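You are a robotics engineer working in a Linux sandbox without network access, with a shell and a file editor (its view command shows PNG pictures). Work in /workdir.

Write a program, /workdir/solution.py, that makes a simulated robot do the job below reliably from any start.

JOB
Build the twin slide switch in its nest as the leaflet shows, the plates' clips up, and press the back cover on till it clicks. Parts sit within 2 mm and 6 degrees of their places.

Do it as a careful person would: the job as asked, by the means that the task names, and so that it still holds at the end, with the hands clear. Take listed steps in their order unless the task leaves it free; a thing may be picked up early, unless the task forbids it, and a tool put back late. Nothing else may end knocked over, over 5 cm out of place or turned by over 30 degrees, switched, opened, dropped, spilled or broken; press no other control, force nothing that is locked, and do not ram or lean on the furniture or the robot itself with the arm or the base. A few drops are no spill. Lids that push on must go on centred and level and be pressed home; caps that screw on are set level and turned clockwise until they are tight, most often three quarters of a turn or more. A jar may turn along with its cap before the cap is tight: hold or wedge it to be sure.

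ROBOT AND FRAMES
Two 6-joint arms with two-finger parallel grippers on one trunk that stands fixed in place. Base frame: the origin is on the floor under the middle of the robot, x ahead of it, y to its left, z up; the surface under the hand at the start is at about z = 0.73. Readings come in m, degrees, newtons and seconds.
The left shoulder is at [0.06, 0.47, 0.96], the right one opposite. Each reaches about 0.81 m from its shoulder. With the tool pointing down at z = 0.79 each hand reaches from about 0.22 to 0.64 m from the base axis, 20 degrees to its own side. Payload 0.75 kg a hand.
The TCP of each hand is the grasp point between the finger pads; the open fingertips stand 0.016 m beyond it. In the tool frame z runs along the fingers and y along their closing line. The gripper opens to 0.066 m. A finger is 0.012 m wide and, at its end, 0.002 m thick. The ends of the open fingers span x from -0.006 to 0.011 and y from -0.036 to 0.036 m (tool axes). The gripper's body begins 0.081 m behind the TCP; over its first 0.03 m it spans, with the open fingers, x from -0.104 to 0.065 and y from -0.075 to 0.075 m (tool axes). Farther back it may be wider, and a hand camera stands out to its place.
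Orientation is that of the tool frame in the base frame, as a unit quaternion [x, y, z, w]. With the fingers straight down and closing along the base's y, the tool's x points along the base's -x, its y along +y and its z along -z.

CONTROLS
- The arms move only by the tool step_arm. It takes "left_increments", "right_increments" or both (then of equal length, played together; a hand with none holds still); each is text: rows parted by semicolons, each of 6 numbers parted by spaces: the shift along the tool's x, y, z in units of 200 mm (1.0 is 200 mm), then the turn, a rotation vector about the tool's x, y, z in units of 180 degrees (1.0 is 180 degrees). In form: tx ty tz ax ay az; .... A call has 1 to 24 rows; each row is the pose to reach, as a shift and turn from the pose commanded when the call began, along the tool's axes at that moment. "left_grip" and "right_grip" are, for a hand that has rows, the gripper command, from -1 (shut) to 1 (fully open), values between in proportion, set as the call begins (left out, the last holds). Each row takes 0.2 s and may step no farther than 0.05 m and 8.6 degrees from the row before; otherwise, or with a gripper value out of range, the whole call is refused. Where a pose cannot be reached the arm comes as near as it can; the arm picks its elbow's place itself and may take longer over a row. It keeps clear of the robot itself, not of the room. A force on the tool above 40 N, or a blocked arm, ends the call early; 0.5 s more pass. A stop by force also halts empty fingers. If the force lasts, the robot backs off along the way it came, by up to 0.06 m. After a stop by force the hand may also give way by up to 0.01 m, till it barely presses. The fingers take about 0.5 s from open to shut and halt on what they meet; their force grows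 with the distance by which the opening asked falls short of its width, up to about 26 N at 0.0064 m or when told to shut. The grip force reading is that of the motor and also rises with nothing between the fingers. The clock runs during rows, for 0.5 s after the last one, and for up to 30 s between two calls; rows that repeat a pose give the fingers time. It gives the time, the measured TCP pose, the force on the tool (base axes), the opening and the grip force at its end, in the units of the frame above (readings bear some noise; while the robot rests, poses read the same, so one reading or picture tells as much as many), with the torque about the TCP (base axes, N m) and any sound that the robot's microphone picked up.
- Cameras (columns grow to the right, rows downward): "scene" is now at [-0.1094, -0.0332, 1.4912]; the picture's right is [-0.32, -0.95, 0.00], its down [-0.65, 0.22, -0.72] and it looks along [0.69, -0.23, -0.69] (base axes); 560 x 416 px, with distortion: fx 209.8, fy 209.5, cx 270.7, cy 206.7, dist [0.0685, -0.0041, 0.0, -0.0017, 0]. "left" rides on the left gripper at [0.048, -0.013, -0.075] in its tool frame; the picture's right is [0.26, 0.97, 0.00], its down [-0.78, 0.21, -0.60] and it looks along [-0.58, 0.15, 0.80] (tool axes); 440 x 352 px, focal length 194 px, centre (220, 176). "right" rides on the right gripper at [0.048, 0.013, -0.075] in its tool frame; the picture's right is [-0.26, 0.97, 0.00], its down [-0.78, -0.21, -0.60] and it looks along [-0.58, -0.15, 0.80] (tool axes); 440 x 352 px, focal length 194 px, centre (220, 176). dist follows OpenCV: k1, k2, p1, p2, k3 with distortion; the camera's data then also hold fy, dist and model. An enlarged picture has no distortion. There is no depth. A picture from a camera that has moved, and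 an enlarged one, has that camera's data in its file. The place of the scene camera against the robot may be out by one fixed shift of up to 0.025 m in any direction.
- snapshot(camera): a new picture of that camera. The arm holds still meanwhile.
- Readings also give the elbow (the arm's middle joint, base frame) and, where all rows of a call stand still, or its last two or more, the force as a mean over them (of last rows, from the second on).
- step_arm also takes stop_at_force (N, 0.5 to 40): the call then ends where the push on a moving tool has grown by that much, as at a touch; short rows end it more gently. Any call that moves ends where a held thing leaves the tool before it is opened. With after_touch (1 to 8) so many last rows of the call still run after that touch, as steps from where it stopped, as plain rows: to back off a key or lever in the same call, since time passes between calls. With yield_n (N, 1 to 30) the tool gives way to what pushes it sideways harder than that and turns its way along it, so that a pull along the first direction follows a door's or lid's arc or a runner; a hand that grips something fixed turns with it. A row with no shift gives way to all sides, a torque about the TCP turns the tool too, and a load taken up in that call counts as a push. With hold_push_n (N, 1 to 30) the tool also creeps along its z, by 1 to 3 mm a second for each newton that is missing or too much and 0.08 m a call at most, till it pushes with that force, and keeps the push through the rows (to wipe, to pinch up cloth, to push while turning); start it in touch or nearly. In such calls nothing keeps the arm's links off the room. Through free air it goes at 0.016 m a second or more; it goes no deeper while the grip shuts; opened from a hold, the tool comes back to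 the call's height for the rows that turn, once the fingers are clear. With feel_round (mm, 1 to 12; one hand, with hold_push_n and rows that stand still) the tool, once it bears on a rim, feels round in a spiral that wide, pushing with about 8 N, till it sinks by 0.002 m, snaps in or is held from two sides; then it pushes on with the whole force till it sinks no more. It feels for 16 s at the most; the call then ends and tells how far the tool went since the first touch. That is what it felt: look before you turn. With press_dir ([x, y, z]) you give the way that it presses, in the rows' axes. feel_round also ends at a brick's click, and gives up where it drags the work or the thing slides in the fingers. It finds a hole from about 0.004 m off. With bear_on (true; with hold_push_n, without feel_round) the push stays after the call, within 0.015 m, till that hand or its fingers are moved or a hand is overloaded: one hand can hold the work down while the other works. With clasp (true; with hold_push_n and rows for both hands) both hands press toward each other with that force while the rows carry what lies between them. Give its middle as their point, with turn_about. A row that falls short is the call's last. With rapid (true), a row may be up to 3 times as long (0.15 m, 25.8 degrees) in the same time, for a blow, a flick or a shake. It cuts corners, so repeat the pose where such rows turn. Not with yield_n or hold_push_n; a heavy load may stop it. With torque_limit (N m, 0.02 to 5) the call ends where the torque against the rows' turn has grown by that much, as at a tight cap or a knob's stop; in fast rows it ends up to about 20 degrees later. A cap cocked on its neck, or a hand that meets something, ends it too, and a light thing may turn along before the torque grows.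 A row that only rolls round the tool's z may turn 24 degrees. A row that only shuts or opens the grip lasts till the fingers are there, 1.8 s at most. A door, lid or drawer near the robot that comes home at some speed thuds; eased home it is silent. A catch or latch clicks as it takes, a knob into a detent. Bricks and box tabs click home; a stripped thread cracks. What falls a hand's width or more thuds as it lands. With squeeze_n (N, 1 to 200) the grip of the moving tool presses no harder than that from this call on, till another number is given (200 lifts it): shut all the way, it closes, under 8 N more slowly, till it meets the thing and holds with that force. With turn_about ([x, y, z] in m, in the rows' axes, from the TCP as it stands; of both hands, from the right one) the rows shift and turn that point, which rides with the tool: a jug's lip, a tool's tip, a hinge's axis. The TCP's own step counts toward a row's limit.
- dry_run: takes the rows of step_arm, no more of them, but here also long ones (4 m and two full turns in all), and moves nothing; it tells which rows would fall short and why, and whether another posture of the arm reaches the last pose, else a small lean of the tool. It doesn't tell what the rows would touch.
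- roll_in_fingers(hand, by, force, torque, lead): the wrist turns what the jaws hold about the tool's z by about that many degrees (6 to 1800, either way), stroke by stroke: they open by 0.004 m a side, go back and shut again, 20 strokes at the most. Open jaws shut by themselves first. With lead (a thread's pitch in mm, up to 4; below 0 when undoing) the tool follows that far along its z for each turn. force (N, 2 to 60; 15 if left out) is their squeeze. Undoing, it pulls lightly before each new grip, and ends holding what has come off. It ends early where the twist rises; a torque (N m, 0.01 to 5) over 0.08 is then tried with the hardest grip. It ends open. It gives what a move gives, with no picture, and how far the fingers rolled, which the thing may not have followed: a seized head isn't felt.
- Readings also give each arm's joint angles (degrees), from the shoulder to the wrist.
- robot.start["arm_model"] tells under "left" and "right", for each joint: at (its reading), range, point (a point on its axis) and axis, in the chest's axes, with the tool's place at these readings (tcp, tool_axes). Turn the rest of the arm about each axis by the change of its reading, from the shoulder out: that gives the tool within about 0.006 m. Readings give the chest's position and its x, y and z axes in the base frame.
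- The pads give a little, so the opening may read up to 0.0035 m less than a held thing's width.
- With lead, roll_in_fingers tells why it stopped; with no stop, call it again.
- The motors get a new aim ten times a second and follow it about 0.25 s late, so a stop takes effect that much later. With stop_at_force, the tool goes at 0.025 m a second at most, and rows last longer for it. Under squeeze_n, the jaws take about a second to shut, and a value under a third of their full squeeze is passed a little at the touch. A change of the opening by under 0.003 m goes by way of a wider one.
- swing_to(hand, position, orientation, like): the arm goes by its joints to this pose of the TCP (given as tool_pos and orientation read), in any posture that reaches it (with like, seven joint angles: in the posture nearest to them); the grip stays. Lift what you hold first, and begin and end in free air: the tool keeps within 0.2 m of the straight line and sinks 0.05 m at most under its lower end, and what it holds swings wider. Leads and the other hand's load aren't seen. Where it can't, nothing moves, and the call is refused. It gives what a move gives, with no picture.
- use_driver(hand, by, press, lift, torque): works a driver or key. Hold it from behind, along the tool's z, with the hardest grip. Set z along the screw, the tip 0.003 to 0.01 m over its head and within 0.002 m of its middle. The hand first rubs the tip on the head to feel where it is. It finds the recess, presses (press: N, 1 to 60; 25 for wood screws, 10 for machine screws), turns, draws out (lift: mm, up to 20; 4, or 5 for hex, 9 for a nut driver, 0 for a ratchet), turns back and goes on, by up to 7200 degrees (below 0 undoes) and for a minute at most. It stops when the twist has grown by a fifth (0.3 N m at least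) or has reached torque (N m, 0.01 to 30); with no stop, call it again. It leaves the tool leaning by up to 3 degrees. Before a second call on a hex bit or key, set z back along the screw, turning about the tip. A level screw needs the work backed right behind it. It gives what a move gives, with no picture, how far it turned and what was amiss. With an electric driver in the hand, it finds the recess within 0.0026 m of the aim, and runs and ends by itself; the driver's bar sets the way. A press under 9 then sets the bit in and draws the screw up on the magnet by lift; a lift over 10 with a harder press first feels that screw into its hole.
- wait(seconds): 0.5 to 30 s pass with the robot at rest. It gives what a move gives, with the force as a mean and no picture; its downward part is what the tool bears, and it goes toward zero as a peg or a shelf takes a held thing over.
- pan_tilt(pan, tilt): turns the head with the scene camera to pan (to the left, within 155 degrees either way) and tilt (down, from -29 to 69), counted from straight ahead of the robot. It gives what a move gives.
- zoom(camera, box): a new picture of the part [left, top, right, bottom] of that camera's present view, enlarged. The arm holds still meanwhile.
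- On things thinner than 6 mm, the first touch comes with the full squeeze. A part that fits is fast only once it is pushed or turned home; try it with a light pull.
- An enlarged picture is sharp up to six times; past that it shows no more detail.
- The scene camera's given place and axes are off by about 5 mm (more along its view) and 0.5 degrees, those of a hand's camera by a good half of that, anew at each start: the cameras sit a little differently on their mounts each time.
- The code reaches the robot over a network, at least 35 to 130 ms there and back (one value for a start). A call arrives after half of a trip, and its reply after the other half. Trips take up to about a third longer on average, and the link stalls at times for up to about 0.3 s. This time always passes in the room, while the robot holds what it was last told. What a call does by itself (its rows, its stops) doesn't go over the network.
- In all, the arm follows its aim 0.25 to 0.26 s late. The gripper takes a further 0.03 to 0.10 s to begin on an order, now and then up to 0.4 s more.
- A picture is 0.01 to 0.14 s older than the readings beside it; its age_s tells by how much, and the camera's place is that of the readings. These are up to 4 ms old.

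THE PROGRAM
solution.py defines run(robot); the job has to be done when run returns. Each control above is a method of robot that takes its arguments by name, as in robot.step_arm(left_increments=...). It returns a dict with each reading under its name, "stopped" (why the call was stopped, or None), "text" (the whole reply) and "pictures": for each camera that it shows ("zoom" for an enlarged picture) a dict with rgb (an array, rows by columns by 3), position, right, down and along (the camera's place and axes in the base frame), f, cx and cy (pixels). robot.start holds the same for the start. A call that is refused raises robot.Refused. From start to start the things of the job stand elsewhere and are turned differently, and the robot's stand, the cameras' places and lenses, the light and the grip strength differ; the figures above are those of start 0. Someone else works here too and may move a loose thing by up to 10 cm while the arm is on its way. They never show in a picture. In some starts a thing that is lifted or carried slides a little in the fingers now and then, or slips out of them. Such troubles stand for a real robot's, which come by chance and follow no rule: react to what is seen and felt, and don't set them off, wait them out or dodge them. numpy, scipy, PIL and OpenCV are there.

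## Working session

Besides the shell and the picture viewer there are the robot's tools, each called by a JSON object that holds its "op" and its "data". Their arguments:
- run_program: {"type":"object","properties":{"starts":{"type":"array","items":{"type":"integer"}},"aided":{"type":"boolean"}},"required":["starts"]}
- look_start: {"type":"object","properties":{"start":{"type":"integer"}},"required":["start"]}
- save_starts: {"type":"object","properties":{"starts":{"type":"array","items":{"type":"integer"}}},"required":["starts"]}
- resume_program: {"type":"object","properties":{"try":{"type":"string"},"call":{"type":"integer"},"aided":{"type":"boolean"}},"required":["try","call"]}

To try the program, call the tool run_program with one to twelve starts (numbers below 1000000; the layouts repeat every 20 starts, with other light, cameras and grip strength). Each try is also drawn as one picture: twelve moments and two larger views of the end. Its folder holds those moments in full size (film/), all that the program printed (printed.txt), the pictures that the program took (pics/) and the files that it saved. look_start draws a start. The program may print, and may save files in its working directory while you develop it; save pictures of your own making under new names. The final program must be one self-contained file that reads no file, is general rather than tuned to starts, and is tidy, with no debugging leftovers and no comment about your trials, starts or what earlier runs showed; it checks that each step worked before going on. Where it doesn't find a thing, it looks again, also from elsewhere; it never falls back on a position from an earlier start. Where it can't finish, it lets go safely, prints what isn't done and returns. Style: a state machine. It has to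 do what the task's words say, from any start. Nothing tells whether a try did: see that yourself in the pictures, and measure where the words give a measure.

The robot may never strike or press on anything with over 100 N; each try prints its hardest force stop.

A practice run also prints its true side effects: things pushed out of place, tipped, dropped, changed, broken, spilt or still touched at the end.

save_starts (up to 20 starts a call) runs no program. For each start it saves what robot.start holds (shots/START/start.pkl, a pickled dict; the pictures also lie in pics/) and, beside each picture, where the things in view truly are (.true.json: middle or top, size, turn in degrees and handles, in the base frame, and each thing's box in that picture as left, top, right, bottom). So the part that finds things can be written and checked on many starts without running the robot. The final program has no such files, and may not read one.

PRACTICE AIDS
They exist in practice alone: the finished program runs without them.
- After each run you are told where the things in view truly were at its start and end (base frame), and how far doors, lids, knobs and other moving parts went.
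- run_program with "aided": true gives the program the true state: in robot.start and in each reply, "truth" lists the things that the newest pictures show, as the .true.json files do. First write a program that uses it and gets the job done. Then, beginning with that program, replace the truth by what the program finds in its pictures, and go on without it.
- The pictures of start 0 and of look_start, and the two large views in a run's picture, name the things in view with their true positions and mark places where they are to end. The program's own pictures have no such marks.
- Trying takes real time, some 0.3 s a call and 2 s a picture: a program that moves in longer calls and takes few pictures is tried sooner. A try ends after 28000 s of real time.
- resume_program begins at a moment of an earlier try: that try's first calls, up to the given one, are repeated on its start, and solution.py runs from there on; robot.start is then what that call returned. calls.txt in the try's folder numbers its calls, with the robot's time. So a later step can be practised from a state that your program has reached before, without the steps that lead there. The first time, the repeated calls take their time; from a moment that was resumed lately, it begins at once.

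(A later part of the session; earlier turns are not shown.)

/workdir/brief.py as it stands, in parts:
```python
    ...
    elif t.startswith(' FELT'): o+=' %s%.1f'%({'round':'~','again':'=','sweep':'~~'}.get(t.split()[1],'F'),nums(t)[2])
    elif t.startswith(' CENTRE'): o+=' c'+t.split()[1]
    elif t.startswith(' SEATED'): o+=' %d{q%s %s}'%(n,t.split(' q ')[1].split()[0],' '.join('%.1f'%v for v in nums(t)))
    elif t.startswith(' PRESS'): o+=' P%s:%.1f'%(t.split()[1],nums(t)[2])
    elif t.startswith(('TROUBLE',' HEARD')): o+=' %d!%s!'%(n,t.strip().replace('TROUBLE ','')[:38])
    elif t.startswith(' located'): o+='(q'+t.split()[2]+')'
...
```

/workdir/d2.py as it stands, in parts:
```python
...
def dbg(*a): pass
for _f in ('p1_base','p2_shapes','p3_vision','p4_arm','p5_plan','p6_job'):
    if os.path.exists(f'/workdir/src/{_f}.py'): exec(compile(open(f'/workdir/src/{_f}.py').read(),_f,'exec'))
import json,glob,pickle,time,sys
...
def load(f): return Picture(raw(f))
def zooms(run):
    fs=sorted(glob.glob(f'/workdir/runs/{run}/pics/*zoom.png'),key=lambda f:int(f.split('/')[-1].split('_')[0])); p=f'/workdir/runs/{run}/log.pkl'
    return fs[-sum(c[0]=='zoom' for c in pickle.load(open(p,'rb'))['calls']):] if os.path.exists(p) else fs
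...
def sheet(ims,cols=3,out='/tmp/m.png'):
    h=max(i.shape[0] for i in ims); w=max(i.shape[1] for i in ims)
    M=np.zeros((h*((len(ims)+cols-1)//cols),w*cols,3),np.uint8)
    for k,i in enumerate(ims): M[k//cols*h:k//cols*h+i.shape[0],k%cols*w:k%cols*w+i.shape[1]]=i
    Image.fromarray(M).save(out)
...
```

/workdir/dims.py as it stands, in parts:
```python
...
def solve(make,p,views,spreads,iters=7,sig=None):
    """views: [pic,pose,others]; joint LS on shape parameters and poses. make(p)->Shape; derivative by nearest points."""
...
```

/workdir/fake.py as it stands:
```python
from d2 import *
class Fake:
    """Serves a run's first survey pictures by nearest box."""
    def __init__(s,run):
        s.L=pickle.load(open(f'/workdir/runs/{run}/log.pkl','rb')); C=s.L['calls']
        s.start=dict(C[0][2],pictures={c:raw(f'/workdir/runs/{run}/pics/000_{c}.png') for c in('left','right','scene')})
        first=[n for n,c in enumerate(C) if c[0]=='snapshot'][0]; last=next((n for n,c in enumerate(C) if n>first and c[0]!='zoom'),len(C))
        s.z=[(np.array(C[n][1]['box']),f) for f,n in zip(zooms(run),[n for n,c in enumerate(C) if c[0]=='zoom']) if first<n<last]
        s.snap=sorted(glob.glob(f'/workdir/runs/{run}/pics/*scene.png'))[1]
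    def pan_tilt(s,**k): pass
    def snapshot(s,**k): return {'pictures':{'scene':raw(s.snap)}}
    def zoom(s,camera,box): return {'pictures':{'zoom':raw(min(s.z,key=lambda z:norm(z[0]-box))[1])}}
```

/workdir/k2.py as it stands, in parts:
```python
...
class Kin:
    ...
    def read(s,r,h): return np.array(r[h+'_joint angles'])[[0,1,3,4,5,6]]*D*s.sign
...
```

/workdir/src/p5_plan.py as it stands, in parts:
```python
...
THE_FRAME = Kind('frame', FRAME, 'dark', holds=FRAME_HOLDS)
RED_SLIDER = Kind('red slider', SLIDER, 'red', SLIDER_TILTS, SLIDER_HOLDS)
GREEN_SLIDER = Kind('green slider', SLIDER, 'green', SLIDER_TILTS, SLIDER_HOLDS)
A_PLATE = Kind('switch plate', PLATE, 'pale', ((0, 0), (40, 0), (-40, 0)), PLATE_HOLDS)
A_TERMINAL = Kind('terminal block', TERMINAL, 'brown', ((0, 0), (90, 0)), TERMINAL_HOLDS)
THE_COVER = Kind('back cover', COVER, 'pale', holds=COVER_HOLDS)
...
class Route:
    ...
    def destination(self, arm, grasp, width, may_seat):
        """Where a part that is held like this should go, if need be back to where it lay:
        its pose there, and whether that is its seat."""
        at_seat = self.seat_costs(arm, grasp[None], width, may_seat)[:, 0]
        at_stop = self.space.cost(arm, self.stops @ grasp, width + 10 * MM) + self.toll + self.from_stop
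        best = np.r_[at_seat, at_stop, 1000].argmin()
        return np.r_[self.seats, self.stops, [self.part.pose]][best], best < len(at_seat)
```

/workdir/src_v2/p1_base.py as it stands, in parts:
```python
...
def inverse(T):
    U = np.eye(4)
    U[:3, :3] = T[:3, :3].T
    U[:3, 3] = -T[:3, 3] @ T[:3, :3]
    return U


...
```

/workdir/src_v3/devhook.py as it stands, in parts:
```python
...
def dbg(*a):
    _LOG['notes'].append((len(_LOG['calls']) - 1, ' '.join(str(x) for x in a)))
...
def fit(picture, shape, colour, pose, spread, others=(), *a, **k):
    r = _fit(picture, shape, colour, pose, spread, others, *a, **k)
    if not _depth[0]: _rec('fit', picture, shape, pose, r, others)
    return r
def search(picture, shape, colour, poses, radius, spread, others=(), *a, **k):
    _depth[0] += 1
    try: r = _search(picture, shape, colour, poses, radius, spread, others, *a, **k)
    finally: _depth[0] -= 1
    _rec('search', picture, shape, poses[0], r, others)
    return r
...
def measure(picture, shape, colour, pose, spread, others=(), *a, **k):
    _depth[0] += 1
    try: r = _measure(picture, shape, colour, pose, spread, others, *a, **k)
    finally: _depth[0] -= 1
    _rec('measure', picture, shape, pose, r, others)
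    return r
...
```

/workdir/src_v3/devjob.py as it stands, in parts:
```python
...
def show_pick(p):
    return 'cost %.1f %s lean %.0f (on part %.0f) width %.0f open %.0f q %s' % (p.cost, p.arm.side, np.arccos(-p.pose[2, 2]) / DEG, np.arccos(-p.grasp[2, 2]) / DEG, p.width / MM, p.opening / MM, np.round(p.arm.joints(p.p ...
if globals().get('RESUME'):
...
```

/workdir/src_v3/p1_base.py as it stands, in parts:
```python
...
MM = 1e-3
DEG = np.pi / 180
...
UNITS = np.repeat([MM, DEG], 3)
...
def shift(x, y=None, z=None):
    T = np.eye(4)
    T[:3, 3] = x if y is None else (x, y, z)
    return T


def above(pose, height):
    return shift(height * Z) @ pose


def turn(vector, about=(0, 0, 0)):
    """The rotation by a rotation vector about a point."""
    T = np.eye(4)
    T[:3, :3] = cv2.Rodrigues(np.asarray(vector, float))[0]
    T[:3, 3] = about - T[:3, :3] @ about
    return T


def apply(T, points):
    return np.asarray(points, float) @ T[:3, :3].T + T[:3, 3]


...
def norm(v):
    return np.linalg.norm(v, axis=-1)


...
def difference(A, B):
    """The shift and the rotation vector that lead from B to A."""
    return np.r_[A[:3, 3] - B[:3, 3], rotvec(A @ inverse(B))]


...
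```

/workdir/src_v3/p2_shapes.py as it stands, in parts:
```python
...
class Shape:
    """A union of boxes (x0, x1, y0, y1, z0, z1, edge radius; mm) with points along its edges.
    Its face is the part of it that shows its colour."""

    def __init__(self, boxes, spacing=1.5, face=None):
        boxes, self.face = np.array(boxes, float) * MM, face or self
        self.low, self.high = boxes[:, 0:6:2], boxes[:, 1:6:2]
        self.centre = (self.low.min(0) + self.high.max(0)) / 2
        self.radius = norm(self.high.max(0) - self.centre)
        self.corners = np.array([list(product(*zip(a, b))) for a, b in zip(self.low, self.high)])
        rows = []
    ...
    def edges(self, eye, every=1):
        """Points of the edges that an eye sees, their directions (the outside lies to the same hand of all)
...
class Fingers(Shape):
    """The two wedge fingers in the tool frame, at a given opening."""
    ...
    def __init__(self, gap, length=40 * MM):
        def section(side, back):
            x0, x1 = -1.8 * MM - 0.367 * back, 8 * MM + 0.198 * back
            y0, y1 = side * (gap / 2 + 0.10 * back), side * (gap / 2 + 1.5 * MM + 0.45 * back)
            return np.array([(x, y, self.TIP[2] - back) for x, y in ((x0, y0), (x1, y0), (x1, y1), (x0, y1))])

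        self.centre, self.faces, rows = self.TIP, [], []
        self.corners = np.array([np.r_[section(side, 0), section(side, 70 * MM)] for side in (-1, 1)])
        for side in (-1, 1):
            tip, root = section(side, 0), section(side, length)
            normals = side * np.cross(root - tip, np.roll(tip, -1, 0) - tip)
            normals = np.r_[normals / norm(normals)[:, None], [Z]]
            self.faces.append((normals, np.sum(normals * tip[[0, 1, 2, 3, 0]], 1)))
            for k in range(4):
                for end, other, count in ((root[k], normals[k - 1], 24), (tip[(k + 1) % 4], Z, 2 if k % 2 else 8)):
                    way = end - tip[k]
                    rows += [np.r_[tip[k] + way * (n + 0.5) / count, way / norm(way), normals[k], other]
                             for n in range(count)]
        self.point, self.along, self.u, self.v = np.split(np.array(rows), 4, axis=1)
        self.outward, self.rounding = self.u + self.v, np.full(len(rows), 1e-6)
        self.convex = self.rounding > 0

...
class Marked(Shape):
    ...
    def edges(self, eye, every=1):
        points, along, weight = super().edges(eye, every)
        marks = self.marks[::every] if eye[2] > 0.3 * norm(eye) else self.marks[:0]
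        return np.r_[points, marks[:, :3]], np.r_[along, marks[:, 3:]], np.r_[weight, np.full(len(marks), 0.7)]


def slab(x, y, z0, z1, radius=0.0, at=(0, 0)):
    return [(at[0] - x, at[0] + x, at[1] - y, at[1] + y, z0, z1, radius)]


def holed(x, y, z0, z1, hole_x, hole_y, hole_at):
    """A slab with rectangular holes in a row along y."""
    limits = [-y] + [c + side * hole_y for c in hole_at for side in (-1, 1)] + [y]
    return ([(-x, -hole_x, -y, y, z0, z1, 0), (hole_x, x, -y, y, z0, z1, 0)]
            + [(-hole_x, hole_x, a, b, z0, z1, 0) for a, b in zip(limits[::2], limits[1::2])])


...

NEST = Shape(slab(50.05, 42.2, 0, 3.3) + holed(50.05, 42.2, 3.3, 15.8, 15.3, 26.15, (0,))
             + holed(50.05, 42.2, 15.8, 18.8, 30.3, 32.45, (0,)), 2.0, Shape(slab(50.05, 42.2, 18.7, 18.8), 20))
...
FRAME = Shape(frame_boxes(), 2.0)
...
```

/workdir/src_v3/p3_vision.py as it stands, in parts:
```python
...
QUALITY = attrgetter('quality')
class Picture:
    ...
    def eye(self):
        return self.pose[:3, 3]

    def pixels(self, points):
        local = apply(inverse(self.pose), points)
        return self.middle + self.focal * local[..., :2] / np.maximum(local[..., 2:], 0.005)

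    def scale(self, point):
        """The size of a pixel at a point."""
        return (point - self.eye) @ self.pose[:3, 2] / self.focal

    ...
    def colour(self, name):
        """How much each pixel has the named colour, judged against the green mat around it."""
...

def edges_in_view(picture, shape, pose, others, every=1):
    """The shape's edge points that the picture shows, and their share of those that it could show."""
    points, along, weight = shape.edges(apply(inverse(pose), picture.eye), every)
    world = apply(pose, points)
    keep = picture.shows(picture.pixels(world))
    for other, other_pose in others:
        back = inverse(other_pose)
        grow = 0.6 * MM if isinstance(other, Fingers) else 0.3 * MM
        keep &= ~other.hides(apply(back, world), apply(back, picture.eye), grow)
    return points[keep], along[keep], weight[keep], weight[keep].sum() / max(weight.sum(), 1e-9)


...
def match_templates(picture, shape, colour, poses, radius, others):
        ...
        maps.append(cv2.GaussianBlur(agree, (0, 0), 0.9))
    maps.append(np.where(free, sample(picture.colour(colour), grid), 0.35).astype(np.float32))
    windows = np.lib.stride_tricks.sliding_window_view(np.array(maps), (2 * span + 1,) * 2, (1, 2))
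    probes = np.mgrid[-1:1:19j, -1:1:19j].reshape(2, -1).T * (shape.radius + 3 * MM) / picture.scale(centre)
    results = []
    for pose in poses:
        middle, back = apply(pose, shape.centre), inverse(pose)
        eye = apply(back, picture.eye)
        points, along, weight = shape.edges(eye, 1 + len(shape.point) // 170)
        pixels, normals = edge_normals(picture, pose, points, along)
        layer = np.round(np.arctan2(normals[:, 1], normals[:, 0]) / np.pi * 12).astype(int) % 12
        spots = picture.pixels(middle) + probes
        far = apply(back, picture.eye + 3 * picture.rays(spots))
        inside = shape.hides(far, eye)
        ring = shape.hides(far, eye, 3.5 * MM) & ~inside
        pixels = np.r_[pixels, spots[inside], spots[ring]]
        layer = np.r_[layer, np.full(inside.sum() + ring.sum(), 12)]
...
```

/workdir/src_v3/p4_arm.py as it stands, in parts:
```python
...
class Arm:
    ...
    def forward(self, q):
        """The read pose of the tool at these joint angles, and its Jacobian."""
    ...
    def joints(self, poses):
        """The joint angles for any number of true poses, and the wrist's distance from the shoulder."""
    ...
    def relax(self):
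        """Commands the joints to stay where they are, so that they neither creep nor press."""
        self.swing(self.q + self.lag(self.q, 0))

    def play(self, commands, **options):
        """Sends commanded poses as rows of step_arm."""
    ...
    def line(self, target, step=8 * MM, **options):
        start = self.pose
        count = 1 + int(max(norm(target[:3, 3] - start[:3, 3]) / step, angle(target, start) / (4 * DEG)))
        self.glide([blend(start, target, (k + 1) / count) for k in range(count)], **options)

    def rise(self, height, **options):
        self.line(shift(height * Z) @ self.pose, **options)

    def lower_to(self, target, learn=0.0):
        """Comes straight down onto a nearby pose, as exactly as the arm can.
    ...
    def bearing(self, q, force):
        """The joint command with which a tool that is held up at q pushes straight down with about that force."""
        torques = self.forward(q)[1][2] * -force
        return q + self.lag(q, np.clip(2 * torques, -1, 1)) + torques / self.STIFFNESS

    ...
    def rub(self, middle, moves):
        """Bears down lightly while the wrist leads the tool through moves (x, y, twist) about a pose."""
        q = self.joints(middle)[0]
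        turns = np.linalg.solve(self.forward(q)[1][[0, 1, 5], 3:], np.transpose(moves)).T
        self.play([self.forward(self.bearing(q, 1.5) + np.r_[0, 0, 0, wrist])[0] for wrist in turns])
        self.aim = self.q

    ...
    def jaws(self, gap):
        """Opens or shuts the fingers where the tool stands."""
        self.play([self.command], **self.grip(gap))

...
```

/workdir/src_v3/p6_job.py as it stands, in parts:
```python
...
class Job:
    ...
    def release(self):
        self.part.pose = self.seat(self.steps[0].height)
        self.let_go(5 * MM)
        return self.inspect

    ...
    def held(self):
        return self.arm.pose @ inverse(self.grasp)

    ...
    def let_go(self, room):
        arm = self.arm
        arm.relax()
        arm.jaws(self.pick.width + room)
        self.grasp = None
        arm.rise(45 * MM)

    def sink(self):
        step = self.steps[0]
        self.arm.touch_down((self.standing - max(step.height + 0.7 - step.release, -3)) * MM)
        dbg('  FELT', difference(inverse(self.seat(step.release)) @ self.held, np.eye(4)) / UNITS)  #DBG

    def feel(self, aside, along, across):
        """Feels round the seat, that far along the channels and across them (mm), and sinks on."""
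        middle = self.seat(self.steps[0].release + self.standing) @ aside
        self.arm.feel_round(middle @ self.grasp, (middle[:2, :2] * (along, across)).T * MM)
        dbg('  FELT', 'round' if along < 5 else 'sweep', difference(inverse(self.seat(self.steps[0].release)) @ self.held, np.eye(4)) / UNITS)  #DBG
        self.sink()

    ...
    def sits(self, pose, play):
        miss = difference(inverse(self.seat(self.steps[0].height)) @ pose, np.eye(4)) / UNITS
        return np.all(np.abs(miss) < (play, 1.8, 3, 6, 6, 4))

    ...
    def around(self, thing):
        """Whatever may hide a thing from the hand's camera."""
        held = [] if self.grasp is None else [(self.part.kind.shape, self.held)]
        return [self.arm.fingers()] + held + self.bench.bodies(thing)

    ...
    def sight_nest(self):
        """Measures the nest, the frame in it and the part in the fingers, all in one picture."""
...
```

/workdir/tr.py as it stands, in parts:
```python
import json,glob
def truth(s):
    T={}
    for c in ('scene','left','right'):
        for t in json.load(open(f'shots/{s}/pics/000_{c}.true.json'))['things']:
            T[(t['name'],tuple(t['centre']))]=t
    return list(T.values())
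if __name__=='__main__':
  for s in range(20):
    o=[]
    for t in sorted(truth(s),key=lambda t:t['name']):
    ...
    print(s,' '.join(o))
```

```bash
cd /workdir && export OMP_NUM_THREADS=1 OPENBLAS_NUM_THREADS=1 && cat > a_.py <<'E'
from d2 import *
def sh(n): return Fingers(n[1]) if isinstance(n,tuple) else globals()[n]
for run in ('028_start17','028_start7','028_start19','028_start16','028_start18','028_start11'):
    L=pickle.load(open(f'runs/{run}/log.pkl','rb')); Zs=dict(zip([n for n,c in enumerate(L['calls']) if c[0]=='zoom'],zooms(run)))
    tags=sorted({r['tag'] for r in L['fits'] if r['shape']=='NEST' and any(n=='COVER' and T[2,3]>.75 for n,T in r['others'])})
    for tag in tags:
        r=[r for r in L['fits'] if r['tag']==tag and r['shape']=='NEST' and r['kind']=='search'][1]
        pic=load(Zs[tag]); pic.pose=r['cam']; others=[(sh(n),T) for n,T in r['others']]; sp=1.5*np.array([1,1,1,.36,.36,.44]); o='%s %d old %s'%(run[-2:],tag,((r['pose']-r['start'])[:3,3]/MM).round(1))
        t0=time.time()
        for reach in (1.2,2,3.5):
            f=fit(pic,NEST,'pale',r['start'],sp,others,reach); o+=' | %.2f %s'%(f.quality,((f.pose-r['start'])[:3,3]/MM).round(1))
        print(o.replace('  ',' '))
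print(time.time()-t0)
E
python3 a_.py
```

```text
17 390 old [ 1.9 0.7 -0.2] | 0.49 [-0.1 0.6 -0.2] | 0.81 [ 1.9 0.7 -0.2] | 0.81 [ 1.9 0.7 -0.2]
17 396 old [ 1.8 0. -0.1] | 0.72 [-0.  0.  0.1] | 0.73 [0.5 0. 0. ] | 0.64 [0.7 0.1 0.2]
17 408 old [-0.9 -0.  0. ] | 0.77 [-0.1 -0. -0. ] | 0.77 [-0.1 -0. -0. ] | 0.77 [-0.1 -0. -0. ]
17 414 old [-0.6 0.2 0.1] | 0.71 [0.6 0.2 0. ] | 0.64 [ 0.6 0.2 -0.1] | 0.71 [0.6 0.2 0. ]
17 426 old [ 0.2 -0.3 -0.2] | 0.73 [ 0.1 -0.2 -0.1] | 0.73 [ 0.1 -0.2 -0.1] | 0.73 [ 0.1 -0.2 -0.1]
17 432 old [-0.2 0.  0. ] | 0.72 [-0.3 0.1 0.2] | 0.71 [-0.3 0.1 0.1] | 0.71 [-0.2 0.1 0.1]
17 451 old [-4. -0.3 0. ] | 0.40 [-0.2 -0.2 -0. ] | 0.41 [-0.3 -0.2 -0. ] | 0.86 [-4. -0.3 -0. ]
t7 411 old [ 2.6 0.5 -0.1] | 0.81 [ 1.  0.4 -0.2] | 0.81 [ 1.  0.4 -0.2] | 0.74 [ 2.6 0.5 -0.1]
t7 417 old [ 0.  0.1 -0.4] | 0.68 [ 0.  0.1 -0.4] | 0.69 [ 0.  0.1 -0.4] | 0.68 [ 0.  0.1 -0.4]
t7 435 old [-0.7 0.3 -0.1] | 0.97 [-0.7 0.3 -0.1] | 0.97 [-0.7 0.3 -0.1] | 0.97 [-0.7 0.3 -0.1]
19 419 old [ 1.8 -0.1 0.5] | 0.69 [ 0. -0.1 0.4] | 0.69 [ 0. -0.1 0.4] | 0.74 [ 1.8 -0.1 0.5]
19 425 old [1.3 0.2 0.3] | 0.66 [-0.1 0.2 0.2] | 0.63 [0.2 0.1 0.3] | 0.72 [1.3 0.2 0.3]
19 438 old [-0.4 0. -0.1] | 0.63 [-0.4 0. -0.1] | 0.63 [-0.4 0. -0.1] | 0.63 [-0.4 0. -0.1]
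19 444 old [-1.3 -0.4 -0.1] | 0.81 [-1.3 -0.4 -0.1] | 0.81 [-1.3 -0.4 -0.1] | 0.82 [-1.3 -0.4 -0.1]
19 460 old [-0.8 0.6 -0.6] | 0.97 [-0.8 0.6 -0.6] | 0.97 [-0.8 0.6 -0.6] | 0.97 [-0.8 0.6 -0.6]
16 476 old [ 3.3 -0.4 0.4] | 0.43 [ 0.2 -0.5 0.3] | 0.76 [ 1.5 -0.6 0.3] | 0.72 [ 1.7 -0.4 0.3]
16 482 old [-0.5 -0.1 0.4] | 0.58 [-0.4 -0.1 0.3] | 0.58 [-0.4 -0.1 0.3] | 0.58 [-0.4 -0.1 0.3]
16 494 old [ 0.1 -0.2 -0.1] | 0.70 [ 0.1 -0.2 -0.1] | 0.70 [ 0.2 -0.2 -0.2] | 0.70 [ 0.2 -0.2 -0.2]
16 500 old [ 0.1 0.1 -0. ] | 0.63 [ 0.1 0.1 -0. ] | 0.63 [ 0.1 0.1 -0.1] | 0.63 [ 0.1 0.1 -0. ]
16 518 old [-2.  0.8 -0.5] | 0.54 [-0.1 0.9 -0.6] | 0.54 [-0.1 0.9 -0.6] | 0.93 [-2.  0.8 -0.5]
18 414 old [ 0.8 -0.3 -0. ] | 0.54 [ 0.1 -0.2 -0.1] | 0.68 [ 0.8 -0.3 -0. ] | 0.68 [ 0.8 -0.2 -0. ]
18 420 old [0.5 0.2 0.3] | 0.82 [0.3 0.1 0.1] | 0.63 [0.6 0.2 0.3] | 0.63 [0.6 0.2 0.3]
18 436 old [-0.8 -0.2 -0. ] | 0.95 [-0.8 -0.1 0. ] | 0.95 [-0.8 -0.1 0. ] | 0.95 [-0.8 -0.2 0. ]
11 348 old [1.8 0.4 0.2] | 0.53 [0.6 0.4 0.1] | 0.53 [0.6 0.4 0.1] | 0.72 [1.8 0.4 0.2]
11 354 old [ 0.2 -0.2 0.3] | 0.80 [ 0.2 -0.3 0.3] | 0.80 [ 0.2 -0.3 0.3] | 0.80 [ 0.2 -0.3 0.3]
11 369 old [-1.2 -0.1 -0.2] | 0.66 [-0.4 -0.1 -0.2] | 0.66 [-0.4 -0.1 -0.2] | 0.85 [-1.2 -0.1 -0.2]
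0.30060815811157227
```

```bash
cd /workdir && export OMP_NUM_THREADS=1 OPENBLAS_NUM_THREADS=1 && cat > a_.py <<'E'
from d2 import *
def sh(n): return Fingers(n[1]) if isinstance(n,tuple) else globals()[n]
ims=[]
for run,tag in (('028_start7',411),('028_start19',419),('028_start11',348),('028_start19',425)):
    L=pickle.load(open(f'runs/{run}/log.pkl','rb')); Zs=dict(zip([n for n,c in enumerate(L['calls']) if c[0]=='zoom'],zooms(run)))
    r=[r for r in L['fits'] if r['tag']==tag and r['shape']=='NEST' and r['kind']=='search'][1]
    pic=load(Zs[tag]); pic.pose=r['cam']; others=[(sh(n),T) for n,T in r['others']]
    print(pic.rgb.shape, apply(inverse(r['start']),pic.eye)/MM, pic.scale(r['start'][:3,3])/MM)
    s=2.0; im=cv2.resize((255*(pic.rgb/255.)**(1/1.3)).astype(np.uint8),None,fx=s,fy=s,interpolation=cv2.INTER_CUBIC)
    for T,c in ((r['start'],(255,0,0)),(r['pose'],(0,0,255))):
        P,E,w,_=edges_in_view(pic,NEST,T,others)
        for p in pic.pixels(apply(T,P))[::2]: cv2.circle(im,tuple((((p+.5)*s-.5)*16).astype(int)),18,c,-1,cv2.LINE_AA,4)
    ims.append(im[:330])
sheet(ims,2)
E
python3 a_.py
```

```text
(352, 440, 3) [ 16.44 -52.78 173.42] 0.5339492023210657
(352, 440, 3) [-13.85 -52.65 174.61] 0.5337887015154014
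(352, 440, 3) [  9.23 -50.03 167.78] 0.5134467557809165
(352, 440, 3) [-15.72 -54.46 142.53] 0.4616888103074954
```

View /tmp/m.png

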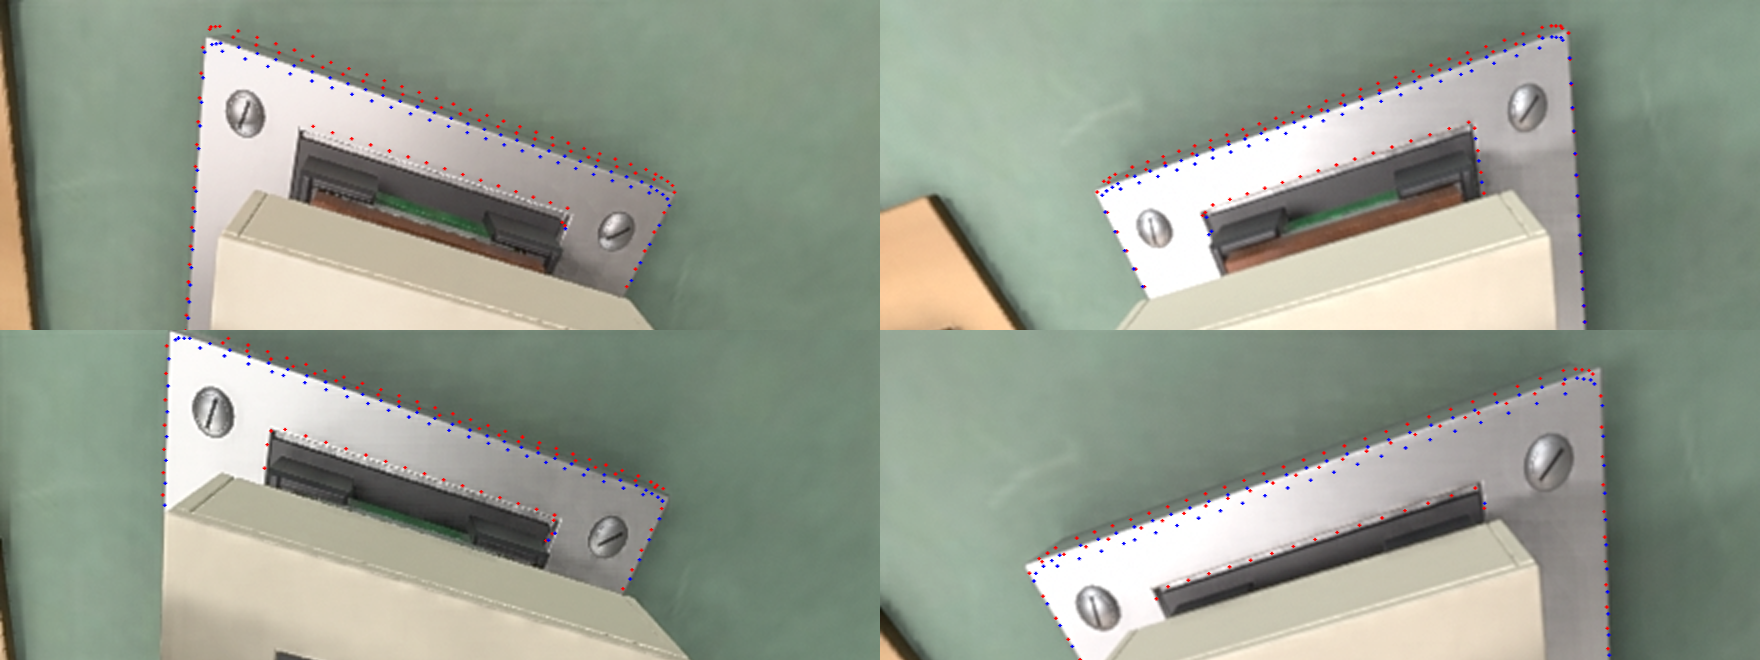

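```bash
cd /workdir && export OMP_NUM_THREADS=1 OPENBLAS_NUM_THREADS=1 && cat > ed.py <<'E'
class F:
    def __init__(s,n): s.p='/workdir/src/'+n+'.py'; s.s=open(s.p).read()
    def __call__(s,a,b,n=1):
        assert s.s.count(a)==n,(a,s.s.count(a)); s.s=s.s.replace(a,b); open(s.p,'w').write(s.s)
    def between(s,a,b,new):
        assert s.s.count(a)==1,(a,s.s.count(a)); i=s.s.index(a); j=s.s.index(b,i); s.s=s.s[:i]+new+s.s[j:]; open(s.p,'w').write(s.s)
p1,p2,p3,p4,p5,p6=map(F,('p1_base','p2_shapes','p3_vision','p4_arm','p5_plan','p6_job'))
E
python3 - <<'E'
from ed import *
p2("    Its face is the part of it that shows its colour.","    Its face is the part of it that shows; polished sides only mirror the mat.")
p2.between("NEST = Shape(","RACK =","""NEST_TOP = Shape(holed(50.05, 42.2, 18.7, 18.8, 30.3, 32.45, (0,)), 2.0)
NEST = Shape(slab(50.05, 42.2, 0, 3.3) + holed(50.05, 42.2, 3.3, 15.8, 15.3, 26.15, (0,))
             + holed(50.05, 42.2, 15.8, 18.8, 30.3, 32.45, (0,)), 2.0, NEST_TOP)
""")
p3("points, along, weight = shape.edges(apply(inverse(pose), picture.eye), every)","points, along, weight = shape.face.edges(apply(inverse(pose), picture.eye))")
p3("def edges_in_view(picture, shape, pose, others, every=1):","def edges_in_view(picture, shape, pose, others):")
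p3("shape.edges(eye, 1 + len(shape.point) // 170)","shape.face.edges(eye, 1 + len(shape.face.point) // 170)")
p2("self.centre, self.faces, rows = self.TIP, [], []","self.centre, self.face, self.planes, rows = self.TIP, self, [], []")
p2("self.faces","self.planes",2)
E
cat > a_.py <<'E'
from d2 import *
def sh(n): return Fingers(n[1]) if isinstance(n,tuple) else globals()[n]
for run in sys.argv[1:]:
    L=pickle.load(open(f'runs/{run}/log.pkl','rb')); Zs=dict(zip([n for n,c in enumerate(L['calls']) if c[0]=='zoom'],zooms(run)))
    tags=sorted({r['tag'] for r in L['fits'] if r['shape']=='NEST' and r['tag']>15}); o=run
    for tag in tags:
        rs=[r for r in L['fits'] if r['tag']==tag and r['shape']=='NEST' and r['kind']=='search']
        if len(rs)<2: continue
        r=rs[1]; pic=load(Zs[tag]); pic.pose=r['cam']; others=[(sh(n),T) for n,T in r['others']]; sp=1.5*np.array([1,1,1,.36,.36,.44])
        f=search(pic,NEST,'pale',[r['start']],0,sp,others); d=(f.pose-r['pose'])[:3,3]/MM
        o+=' %d:%.0f>%.0f'%(tag,r['q']*100,f.quality*100)+('(%.1f %.1f %.1f)'%tuple(d) if norm(d)>.4 else '')
    print(o)
E
python3 a_.py 028_start17 028_start7 028_start16; python3 t_sc.py 028_start17 028_start7 028_start16 028_start12 2>&1 | cut -c1-300
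```

```text
028_start17 25:28>15(0.4 -1.5 0.0) 34:23>32(-2.7 0.5 1.7) 56:56>59 62:60>66 72:73>81 89:54>60 95:46>57(0.4 0.0 0.1) 106:55>69 123:61>66 129:61>65 140:70>69 189:54>60 195:50>60 207:54>62 251:59>71 257:54>57 274:64>79 294:55>62 300:55>60 310:56>64 329:45>52 335:58>61 344:65>72 390:49>60 396:41>69(-1.9 -0.0 0.2) 408:50>71(-0.8 -0.1 -0.0) 414:50>70(-0.7 -0.1 -0.0) 426:54>69 432:52>68 447:43>74(-1.8 -0.1 0.0) 451:51>58
028_start7 22:14>25(-2.0 -2.0 1.0) 31:39>22(-1.4 -5.6 1.9) 54:58>67 60:69>69 74:78>82 91:63>72 97:71>86 108:77>93 126:68>82 132:68>80 143:81>95 186:72>79 192:70>82 206:76>88 258:69>80 264:67>79 274:70>88 318:69>81 324:68>80 333:75>90 381:65>76 387:66>78 395:70>81 411:49>64(-1.4 -0.0 -0.1) 417:48>72(-1.5 -0.0 -0.1) 432:64>72 435:66>75
028_start16 24:21>18(-1.7 1.4 5.5) 33:10>13 83:52>58(0.1 0.2 0.5) 89:63>62 99:75>81 116:61>69 122:67>79 133:67>78 149:64>76 155:57>64 166:64>79 208:64>84 214:59>68 233:62>72 237:68>83 253:58>65(0.0 -0.7 0.1) 272:71>85 278:70>82 298:70>84 304:68>81 324:70>84 330:69>82 358:76>88 375:55>61 381:57>59 393:61>74 441:57>66 447:57>65 457:67>80 476:40>51(-1.7 -0.1 -0.0) 482:45>63(-0.9 -0.0 -0.1) 494:47>58 500:47>63(-0.8 0.0 -0.1) 514:59>72 518:62>69
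028_start17 12s n11 | rack q0.82 c0.85 f0.58 | back co q0.78 c0.77 f0.45 e[-1 -5  1] y-180 t0/0
028_start7 8s n11 | rack q0.88 c1.00 f0.56 | switch  q0.95 c0.99 f0.39 e[-39   6  -3] y-178 t40/0 BAD
028_start16 9s n11 | rack q0.91 c0.97 f0.53 | switch  q0.81 c0.94 f0.00 e[-3  0  5] y2 t40/0 BAD
028_start12 14s n11 | rack q0.90 c0.98 f0.55 | switch  q0.77 c0.98 f0.51 e[1 0 0] y1 t0/0 | switch  q0.69 c1.00 f0.51 e[1 0 0] y-179 t0/0
```

```bash
cd /workdir && export OMP_NUM_THREADS=1 OPENBLAS_NUM_THREADS=1 && cat > a_.py <<'E'
from d2 import *
def sh(n): return Fingers(n[1]) if isinstance(n,tuple) else globals()[n]
for run in sys.argv[1:]:
    L=pickle.load(open(f'runs/{run}/log.pkl','rb')); Zs=dict(zip([n for n,c in enumerate(L['calls']) if c[0]=='zoom'],zooms(run))); o=run
    for r in L['fits']:
        tag=r['tag']
        if r['shape']=='NEST' and r['kind']=='search' and 15<tag<38 and r is [x for x in L['fits'] if x['tag']==tag][0]:
            pic=load(Zs[tag]); pic.pose=r['cam']; others=[(sh(n),T) for n,T in r['others']]
            sp=np.array([float(v) for v in [t for n,t in L['notes'] if n==tag and 'fixture' in t][0].split('spread')[1].strip(' []').split()])
            poses=[above(r['start'], rise*sp[2]*MM)@turn(tw*sp[5]*DEG*Z) for rise in (0,-1,1) for tw in (0,-1,1)]
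            f=search(pic,NEST,'pale',poses,min(2.5*sp[:2].max()+4,40)*MM,2.5*sp,others); o+=' orient %.2f>%.2f %s'%(r['q'],f.quality,(difference(f.pose,r['pose'])/UNITS).round(1))
        if r['shape']!='FRAME' or r['kind']!='fit': continue
        nest=[x for x in L['fits'] if x['tag']==tag and x['shape']=='NEST']
        if not nest: continue
        pic=load(Zs[tag]); pic.pose=r['cam']; others=[(sh(n),T) for n,T in r['others']]
        nest=fit(pic,NEST,'pale',nest[-1]['pose'],(.7,.7,.6,.3,.3,.4),[(sh(n),T) for n,T in nest[-1]['others']],2.5).pose
        mid=above(nest,15.8*MM); f=fit(pic,FRAME,'dark',mid,(.5,.5,.05,.05,.05,.8),others,1.3)
        tr=[x for x in L['calls'][tag][2].get('truth',[]) if 'frame' in x['name']]; c=np.array(tr[0]['centre'])*1e3 if tr else np.zeros(3)
        d=(inverse(mid)@f.pose)[:2,3]/MM; o+=' %.0f>%.0f(%.1f,%.1f|%.0f,%.0f)'%(r['q']*100,f.quality*100,*d,0-(c[1]-(round((c[1]+80)/50)*50-80)),c[0]-490)
    print(o)
E
python3 a_.py 028_start16 028_start19 028_start18 028_start17
```

```text
028_start16 orient 0.87>0.91 [-0.1 -0.   0.   0.1  0.1 -0. ] orient 0.90>0.95 [ 0.   0.   0.1  0.1  0.  -0. ] 61>57(-0.3,0.2|0,0) 61>56(-0.3,0.1|0,0) 55>50(-0.2,0.4|0,1) 73>69(-0.7,0.2|0,1) 80>75(-0.5,0.4|0,1) 48>49(0.5,0.1|1,1) 48>51(0.3,0.1|1,1) 50>57(0.4,0.3|1,1) 49>58(0.3,-0.2|1,0) 36>68(-0.2,-0.5|0,-1) 38>62(-0.0,-0.4|0,-1) 33>65(-0.2,-0.4|0,-1) 58>61(-0.2,0.4|0,1) 51>55(-0.1,0.3|0,1) 56>59(-0.3,0.4|0,1) 49>56(-0.2,0.3|0,1) 49>68(-0.1,0.1|0,0) 35>68(-0.1,-0.1|0,0) 35>66(-0.1,0.1|0,0) 53>57(-0.1,0.2|0,0) 58>46(-0.0,0.2|0,0) 61>52(-0.2,0.2|0,0) 61>63(-0.5,0.5|0,1) 26>50(-0.0,0.1|0,1) 28>38(-0.1,0.0|0,1) 22>53(-0.2,-0.2|0,1) 22>45(-0.0,-0.1|0,1) 14>9(-0.0,-0.2|0,0)
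028_start19 orient 0.91>0.94 [ 0.  -0.1 -0.1 -0.1  0.3 -0.1] orient 0.72>0.92 [-1.6 -0.1  2.9 -0.4  4.   0.2] 62>62(-0.1,-0.0|0,0) 66>65(-0.1,-0.1|0,0) 54>53(-0.1,-0.0|0,0) 65>63(-0.1,0.2|0,0) 60>57(-0.1,0.3|0,0) 51>49(-0.4,0.2|0,0) 61>57(-0.2,0.2|0,0) 57>53(-0.2,0.1|0,0) 54>59(0.4,0.4|1,0) 49>64(0.2,0.4|1,0) 42>67(0.2,0.3|1,0) 58>57(-0.1,0.4|0,1) 59>47(-0.1,0.1|0,1) 63>55(-0.5,0.2|0,1) 64>56(-0.2,0.3|0,0) 61>58(-0.2,0.3|0,0) 56>54(-0.1,0.1|0,0) 59>53(-0.2,0.1|0,0) 33>64(-0.1,0.1|0,0) 23>59(-0.0,-0.1|0,0) 22>31(0.0,-0.2|0,0) 40>59(-0.0,-0.2|0,-1) 7>5(-0.0,-0.1|0,0)
028_start18 orient 0.85>0.95 [-0.1  0.   0.   0.2  0.2  0.1] orient 0.86>0.88 [-0.   0.  -0.  -0.   0.1 -0. ] 60>59(0.1,0.1|1,1) 47>69(0.2,0.0|1,1) 53>59(0.3,0.4|1,1) 68>70(0.2,0.4|1,1) 72>69(0.3,0.4|1,1) 56>57(0.2,-0.1|1,0) 54>62(0.3,0.1|1,0) 58>71(0.3,0.0|1,0) 53>60(0.3,0.1|1,1) 64>64(0.2,0.4|1,1) 62>55(0.2,0.2|1,1) 62>61(0.3,0.5|1,1) 74>66(0.3,0.1|1,1) 55>63(0.1,0.1|1,1) 64>58(0.2,0.0|1,0) 61>74(0.3,0.1|1,0) 64>73(0.3,0.3|1,0) 66>58(0.1,0.3|0,0) 40>61(0.0,-0.2|0,0) 56>59(0.0,-0.2|0,0) 10>11(0.0,-0.1|0,1)
028_start17 orient 0.88>0.93 [ 0.   0.  -0.2  0.2 -0.   0. ] orient 0.84>0.92 [-0.3  0.1 -0.   0.6  0.1 -0. ] 64>53(0.2,0.2|1,1) 70>62(0.4,0.2|1,1) 51>49(0.2,0.3|1,0) 71>71(0.4,0.5|1,0) 68>59(0.5,0.4|1,0) 57>52(0.4,0.5|1,1) 53>43(0.2,0.3|1,1) 53>42(0.1,0.2|1,1) 56>70(-0.0,0.3|0,0) 53>72(0.1,0.3|0,0) 74>70(0.1,0.3|0,0) 64>56(0.2,0.2|0,0) 46>49(-0.1,-0.1|0,0) 52>53(-0.2,-0.0|0,0) 49>62(-0.5,0.0|0,1) 40>43(-0.3,0.4|0,1) 57>54(-0.2,0.5|0,1) 53>47(-0.3,0.6|0,1) 64>40(-0.0,-0.1|0,1) 0>81(-0.0,-0.0|0,1) 40>53(-0.1,0.0|0,1) 77>74(-0.0,-0.0|0,1) 52>62(-0.3,-0.1|0,0) 68>76(-0.0,-0.1|0,0) 4>11(-0.0,-0.1|0,0)
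```

```bash
cd /workdir && export OMP_NUM_THREADS=1 OPENBLAS_NUM_THREADS=1 && python3 - <<'E'
from ed import *
# --- steps
p5.between("# The leaflet's steps","\n\n# ------","""# The leaflet's steps, in mm: each part's seat across the nest and over its foot, the heights at which the
# part enters and is let go, how much higher than that it is still sure to be in, how far it may lie off its
# seat along the channels, and how far a fault must move its edges in a picture to be believed.
# The nest's y points away from the robot, and a plate's x toward its clip.
Step = namedtuple('Step', 'kind across height entry release margin play notice')
STEPS = (Step(THE_FRAME, 0, 15.8, 18.8, 15.8, 1.8, 2, 0.65),
         *(Step(kind, across, 5.6, 22.4, 15.5, 1.8, 4, 1.2) for kind, across in ((RED_SLIDER, 18), (GREEN_SLIDER, -18))),
         *(Step(A_PLATE, across, 27.6, 36.4, 27.6, 4.5, 0.9, 0.15) for across in (18, -18)),
         *(Step(A_TERMINAL, across, 33, 36.4, 33, 1.8, 2, 0.65) for across in (18, -18)),
         Step(THE_COVER, 0, 21.4, 36.4, 22, 4.5, np.inf, 0.65))
""")
# --- arm
p4.between("    def rub(self","    def jaws(",'''    def rub(self, middle, moves, force):
        """Bears down lightly while the wrist leads the tool through moves (x, y, twist) about a pose."""
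        q = self.joints(middle)[0]
        turns = np.linalg.solve(self.forward(q)[1][[0, 1, 5], 3:], np.transpose(moves)).T
        self.play([self.forward(self.bearing(q, force) + np.r_[0, 0, 0, wrist])[0] for wrist in turns])
        self.aim = self.q

    def circle(self, middle, radius):
        """Rubs once round a pose, so that a part on a rim slips in."""
        phase = np.arange(11) * np.pi / 4 + radius / MM * 4
        self.rub(middle, np.c_[radius * np.cos(phase), radius * np.sin(phase), 0.8 * DEG * np.sin(1.7 * phase)], 1.5)

    def sweep(self, middle, way, lead, width, force):
        """Rubs to and fro along a line in ever shorter strokes. In spite of friction, they end at the lead."""
        rows = np.arange(1, 23 if width < 5 * MM else 47)
        strokes = np.minimum(1.2 * (1 - rows / rows[-1]), 1) * width * np.sin(rows * np.pi / 4)
        self.rub(middle, np.outer(lead + np.r_[strokes, 0, 0], way * (1, 1, 0)), force)

''')
# --- measure with several starts
p3.between("def measure(","    starts = [near.pose",'''def measure(picture, shape, colour, poses, spread, others, axes=np.eye(3), wide=(4, 4, 4, 10, 10, 10), least=0.65):
    """Fits a thing close to one of the poses that it should have, or within the wide spread of the
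    first if that matches clearly better and moves its edges by the least distance (mm)."""
    pose, centre = poses[0], apply(poses[0], shape.centre)
    near = max((fit(picture, shape, colour, start, spread, others, 2.0, axes=axes) for start in poses), key=QUALITY)
''')
p6("measure(picture, kind.shape, kind.colour, found.pose, spread,","measure(picture, kind.shape, kind.colour, [found.pose], spread,")
p6("measure(picture, kind.shape, kind.colour, self.held, spread,","measure(picture, kind.shape, kind.colour, [self.held], spread,")
# --- job
p6("self.steps, self.effort, self.tries = list(STEPS), 0, 0","self.steps, self.effort, self.tries, self.faults = list(STEPS), 0, 0, 0")
p6("""        arm.lower_to(part.pose @ planned)
        arm.relax()
""","""        arm.lower_to(part.pose @ planned)
        arm.relax()
        if arm.pose[2, 3] > (part.pose @ planned)[2, 3] + 3.5 * MM:
            dbg('  HIGH', difference(arm.pose, part.pose @ planned) / UNITS)  #DBG
            arm.rise(self.HOVER)
            return self.approach
""")
p6("may_seat = self.tries < len(self.AIMS)","may_seat = self.pick.final and self.tries < len(self.AIMS)")
p6("""        self.sight_nest()
        arm.line(self.seat(step.entry + 22) @ self.grasp)
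""","""        self.sight_nest()
        if not self.route.destination(arm, self.grasp, self.pick.width, True)[1]:
            return self.carry
        arm.line(self.seat(step.entry + 22) @ self.grasp)
""")
p6.between("        if 1.3 < self.standing < step.entry","    def release(",'''        for radius in (1.4, 2, 2.5, 3, 3.4):
            level = self.standing
            if not step.margin - 0.5 < level < step.entry - step.release + 3:
                break
            arm.circle(self.seat(step.release + level) @ aside @ self.grasp, radius * MM)
            dbg('  FELT round', difference(inverse(self.seat(step.release)) @ self.held, np.eye(4)) / UNITS)  #DBG
            if self.standing < level - 1.2:
                self.sink()
        if self.standing > step.margin:
            arm.rise((step.entry - step.release - self.standing + 22) * MM)
            return self.align if self.tries < len(self.AIMS) else self.carry
        return self.centre if step.kind is A_PLATE else self.release

    def centre(self):
        """Sweeps a plate along its channel, so that it drops between the lips of its slider and takes
        that along, and brings both to the middle."""
        self.slider_offset, lead = 0.0, 0.0
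        for width, force in [(7.5, 1.5)] + [(3.5, 0.3)] * 5:
            seat = self.seat(self.steps[0].release + self.standing)
            self.arm.sweep(seat @ self.grasp, seat[:3, 0], lead, width * MM, force)
            off = apply(inverse(seat), self.held[:3, 3])[0]
            dbg('  CENTRE %.1f at %.1f' % (off / MM, self.standing))  #DBG
            if abs(off) < 0.45 * MM:
                break
            lead -= 0.8 * off
        return self.release

''')
p6("""        self.let_go(5 * MM)
""","""        if self.part.kind is not A_PLATE:
            self.arm.relax()
        self.let_go(5 * MM)
""")
p6("""        arm = self.arm
        arm.relax()
        arm.jaws(self.pick.width + room)
        self.grasp = None
        arm.rise(45 * MM)
""","""        self.arm.jaws(self.pick.width + room)
        self.grasp = None
        self.arm.rise(45 * MM)
""")
p6("""ground)
        self.let_go(12 * MM)
""","""ground)
        arm.relax()
        self.let_go(12 * MM)
""")
p6.between("    def feel(self","    # the seats","")
p6.between("        found = measure(picture, kind.shape, kind.colour, self.seat(step.height)","        dbg('  SEATED'","""        poses = [self.seat(step.height) @ shift(along * MM * X) for along in (0, -2.2, 2.2)]
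        found = measure(picture, kind.shape, kind.colour, poses, (2, 2, 0.5, 0.5, 0.5, 3), self.around(part), least=step.notice)
""")
p6("""not self.sits(found.pose, step.play)):
            print(f'the {kind.name} does not sit right')
""","""not self.sits(found.pose, step.play + 0.2 * self.faults, 3.3)):
            print(f'the {kind.name} does not sit right yet')
            self.faults += 1
""")
p6("self.effort = self.tries = 0","self.effort = self.tries = self.faults = 0")
p6("self.sits(part.pose, 5)","self.sits(part.pose, 5, 3.3)")
p6("""    def sits(self, pose, play):""","""    def sits(self, pose, play, tilt):""")
p6("(play, 1.8, 3, 6, 6, 4))","(play, 1.8, 3, 6, tilt, 4))")
p6.between("            frame = bench.seated[0]\n","            dbg('  frame q","""            frame, middle = bench.seated[0], above(bench.nest.pose, STEPS[0].height * MM)
            found = fit(picture, FRAME, 'dark', middle, (0.6, 0.6, 0.05, 0.05, 0.05, 0.8), self.around(frame), 1.3)
""")
p6("""    def sits(self, pose, play, tilt):""","""    def sits(self, pose, play):""")
p6("(play, 1.8, 3, 6, tilt, 4))","(play, 1.8, 3, 6, 3.3, 4))")
p6(", 3.3):",")" ":") ; p6("self.faults, 3.3))","self.faults))")
E
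grep -n "sits" src/p6_job.py; sed -i "s/o+=' c'+t.split()\[1\]/o+=' c'+t.split()[1]+'@'+t.split()[3]/; s/'TROUBLE',' HEARD'/'TROUBLE',' HEARD',' HIGH'/" brief.py; sed -i 's/np.arccos(-p.pose\[2, 2\])/np.arccos(min(1, -p.pose[2, 2]))/; s/np.arccos(-p.grasp\[2, 2\])/np.arccos(min(1, -p.grasp[2, 2]))/' src/devjob.py; ./build.sh dev
```

```text
133:        if part.kind is self.steps[0].kind is A_PLATE and self.sits(part.pose, 5):
219:        """Checks by a picture that the part sits in its place. If not, it counts as loose again."""
227:        if kind is not THE_COVER and (found.quality < 0.4 or not self.sits(found.pose, step.play + 0.2 * self.faults)):
358:    def sits(self, pose, play):
453:        """Measures where the part sits in the fingers, between whose pads it may have slid."""
 1672 11240 89718 solution.py
```

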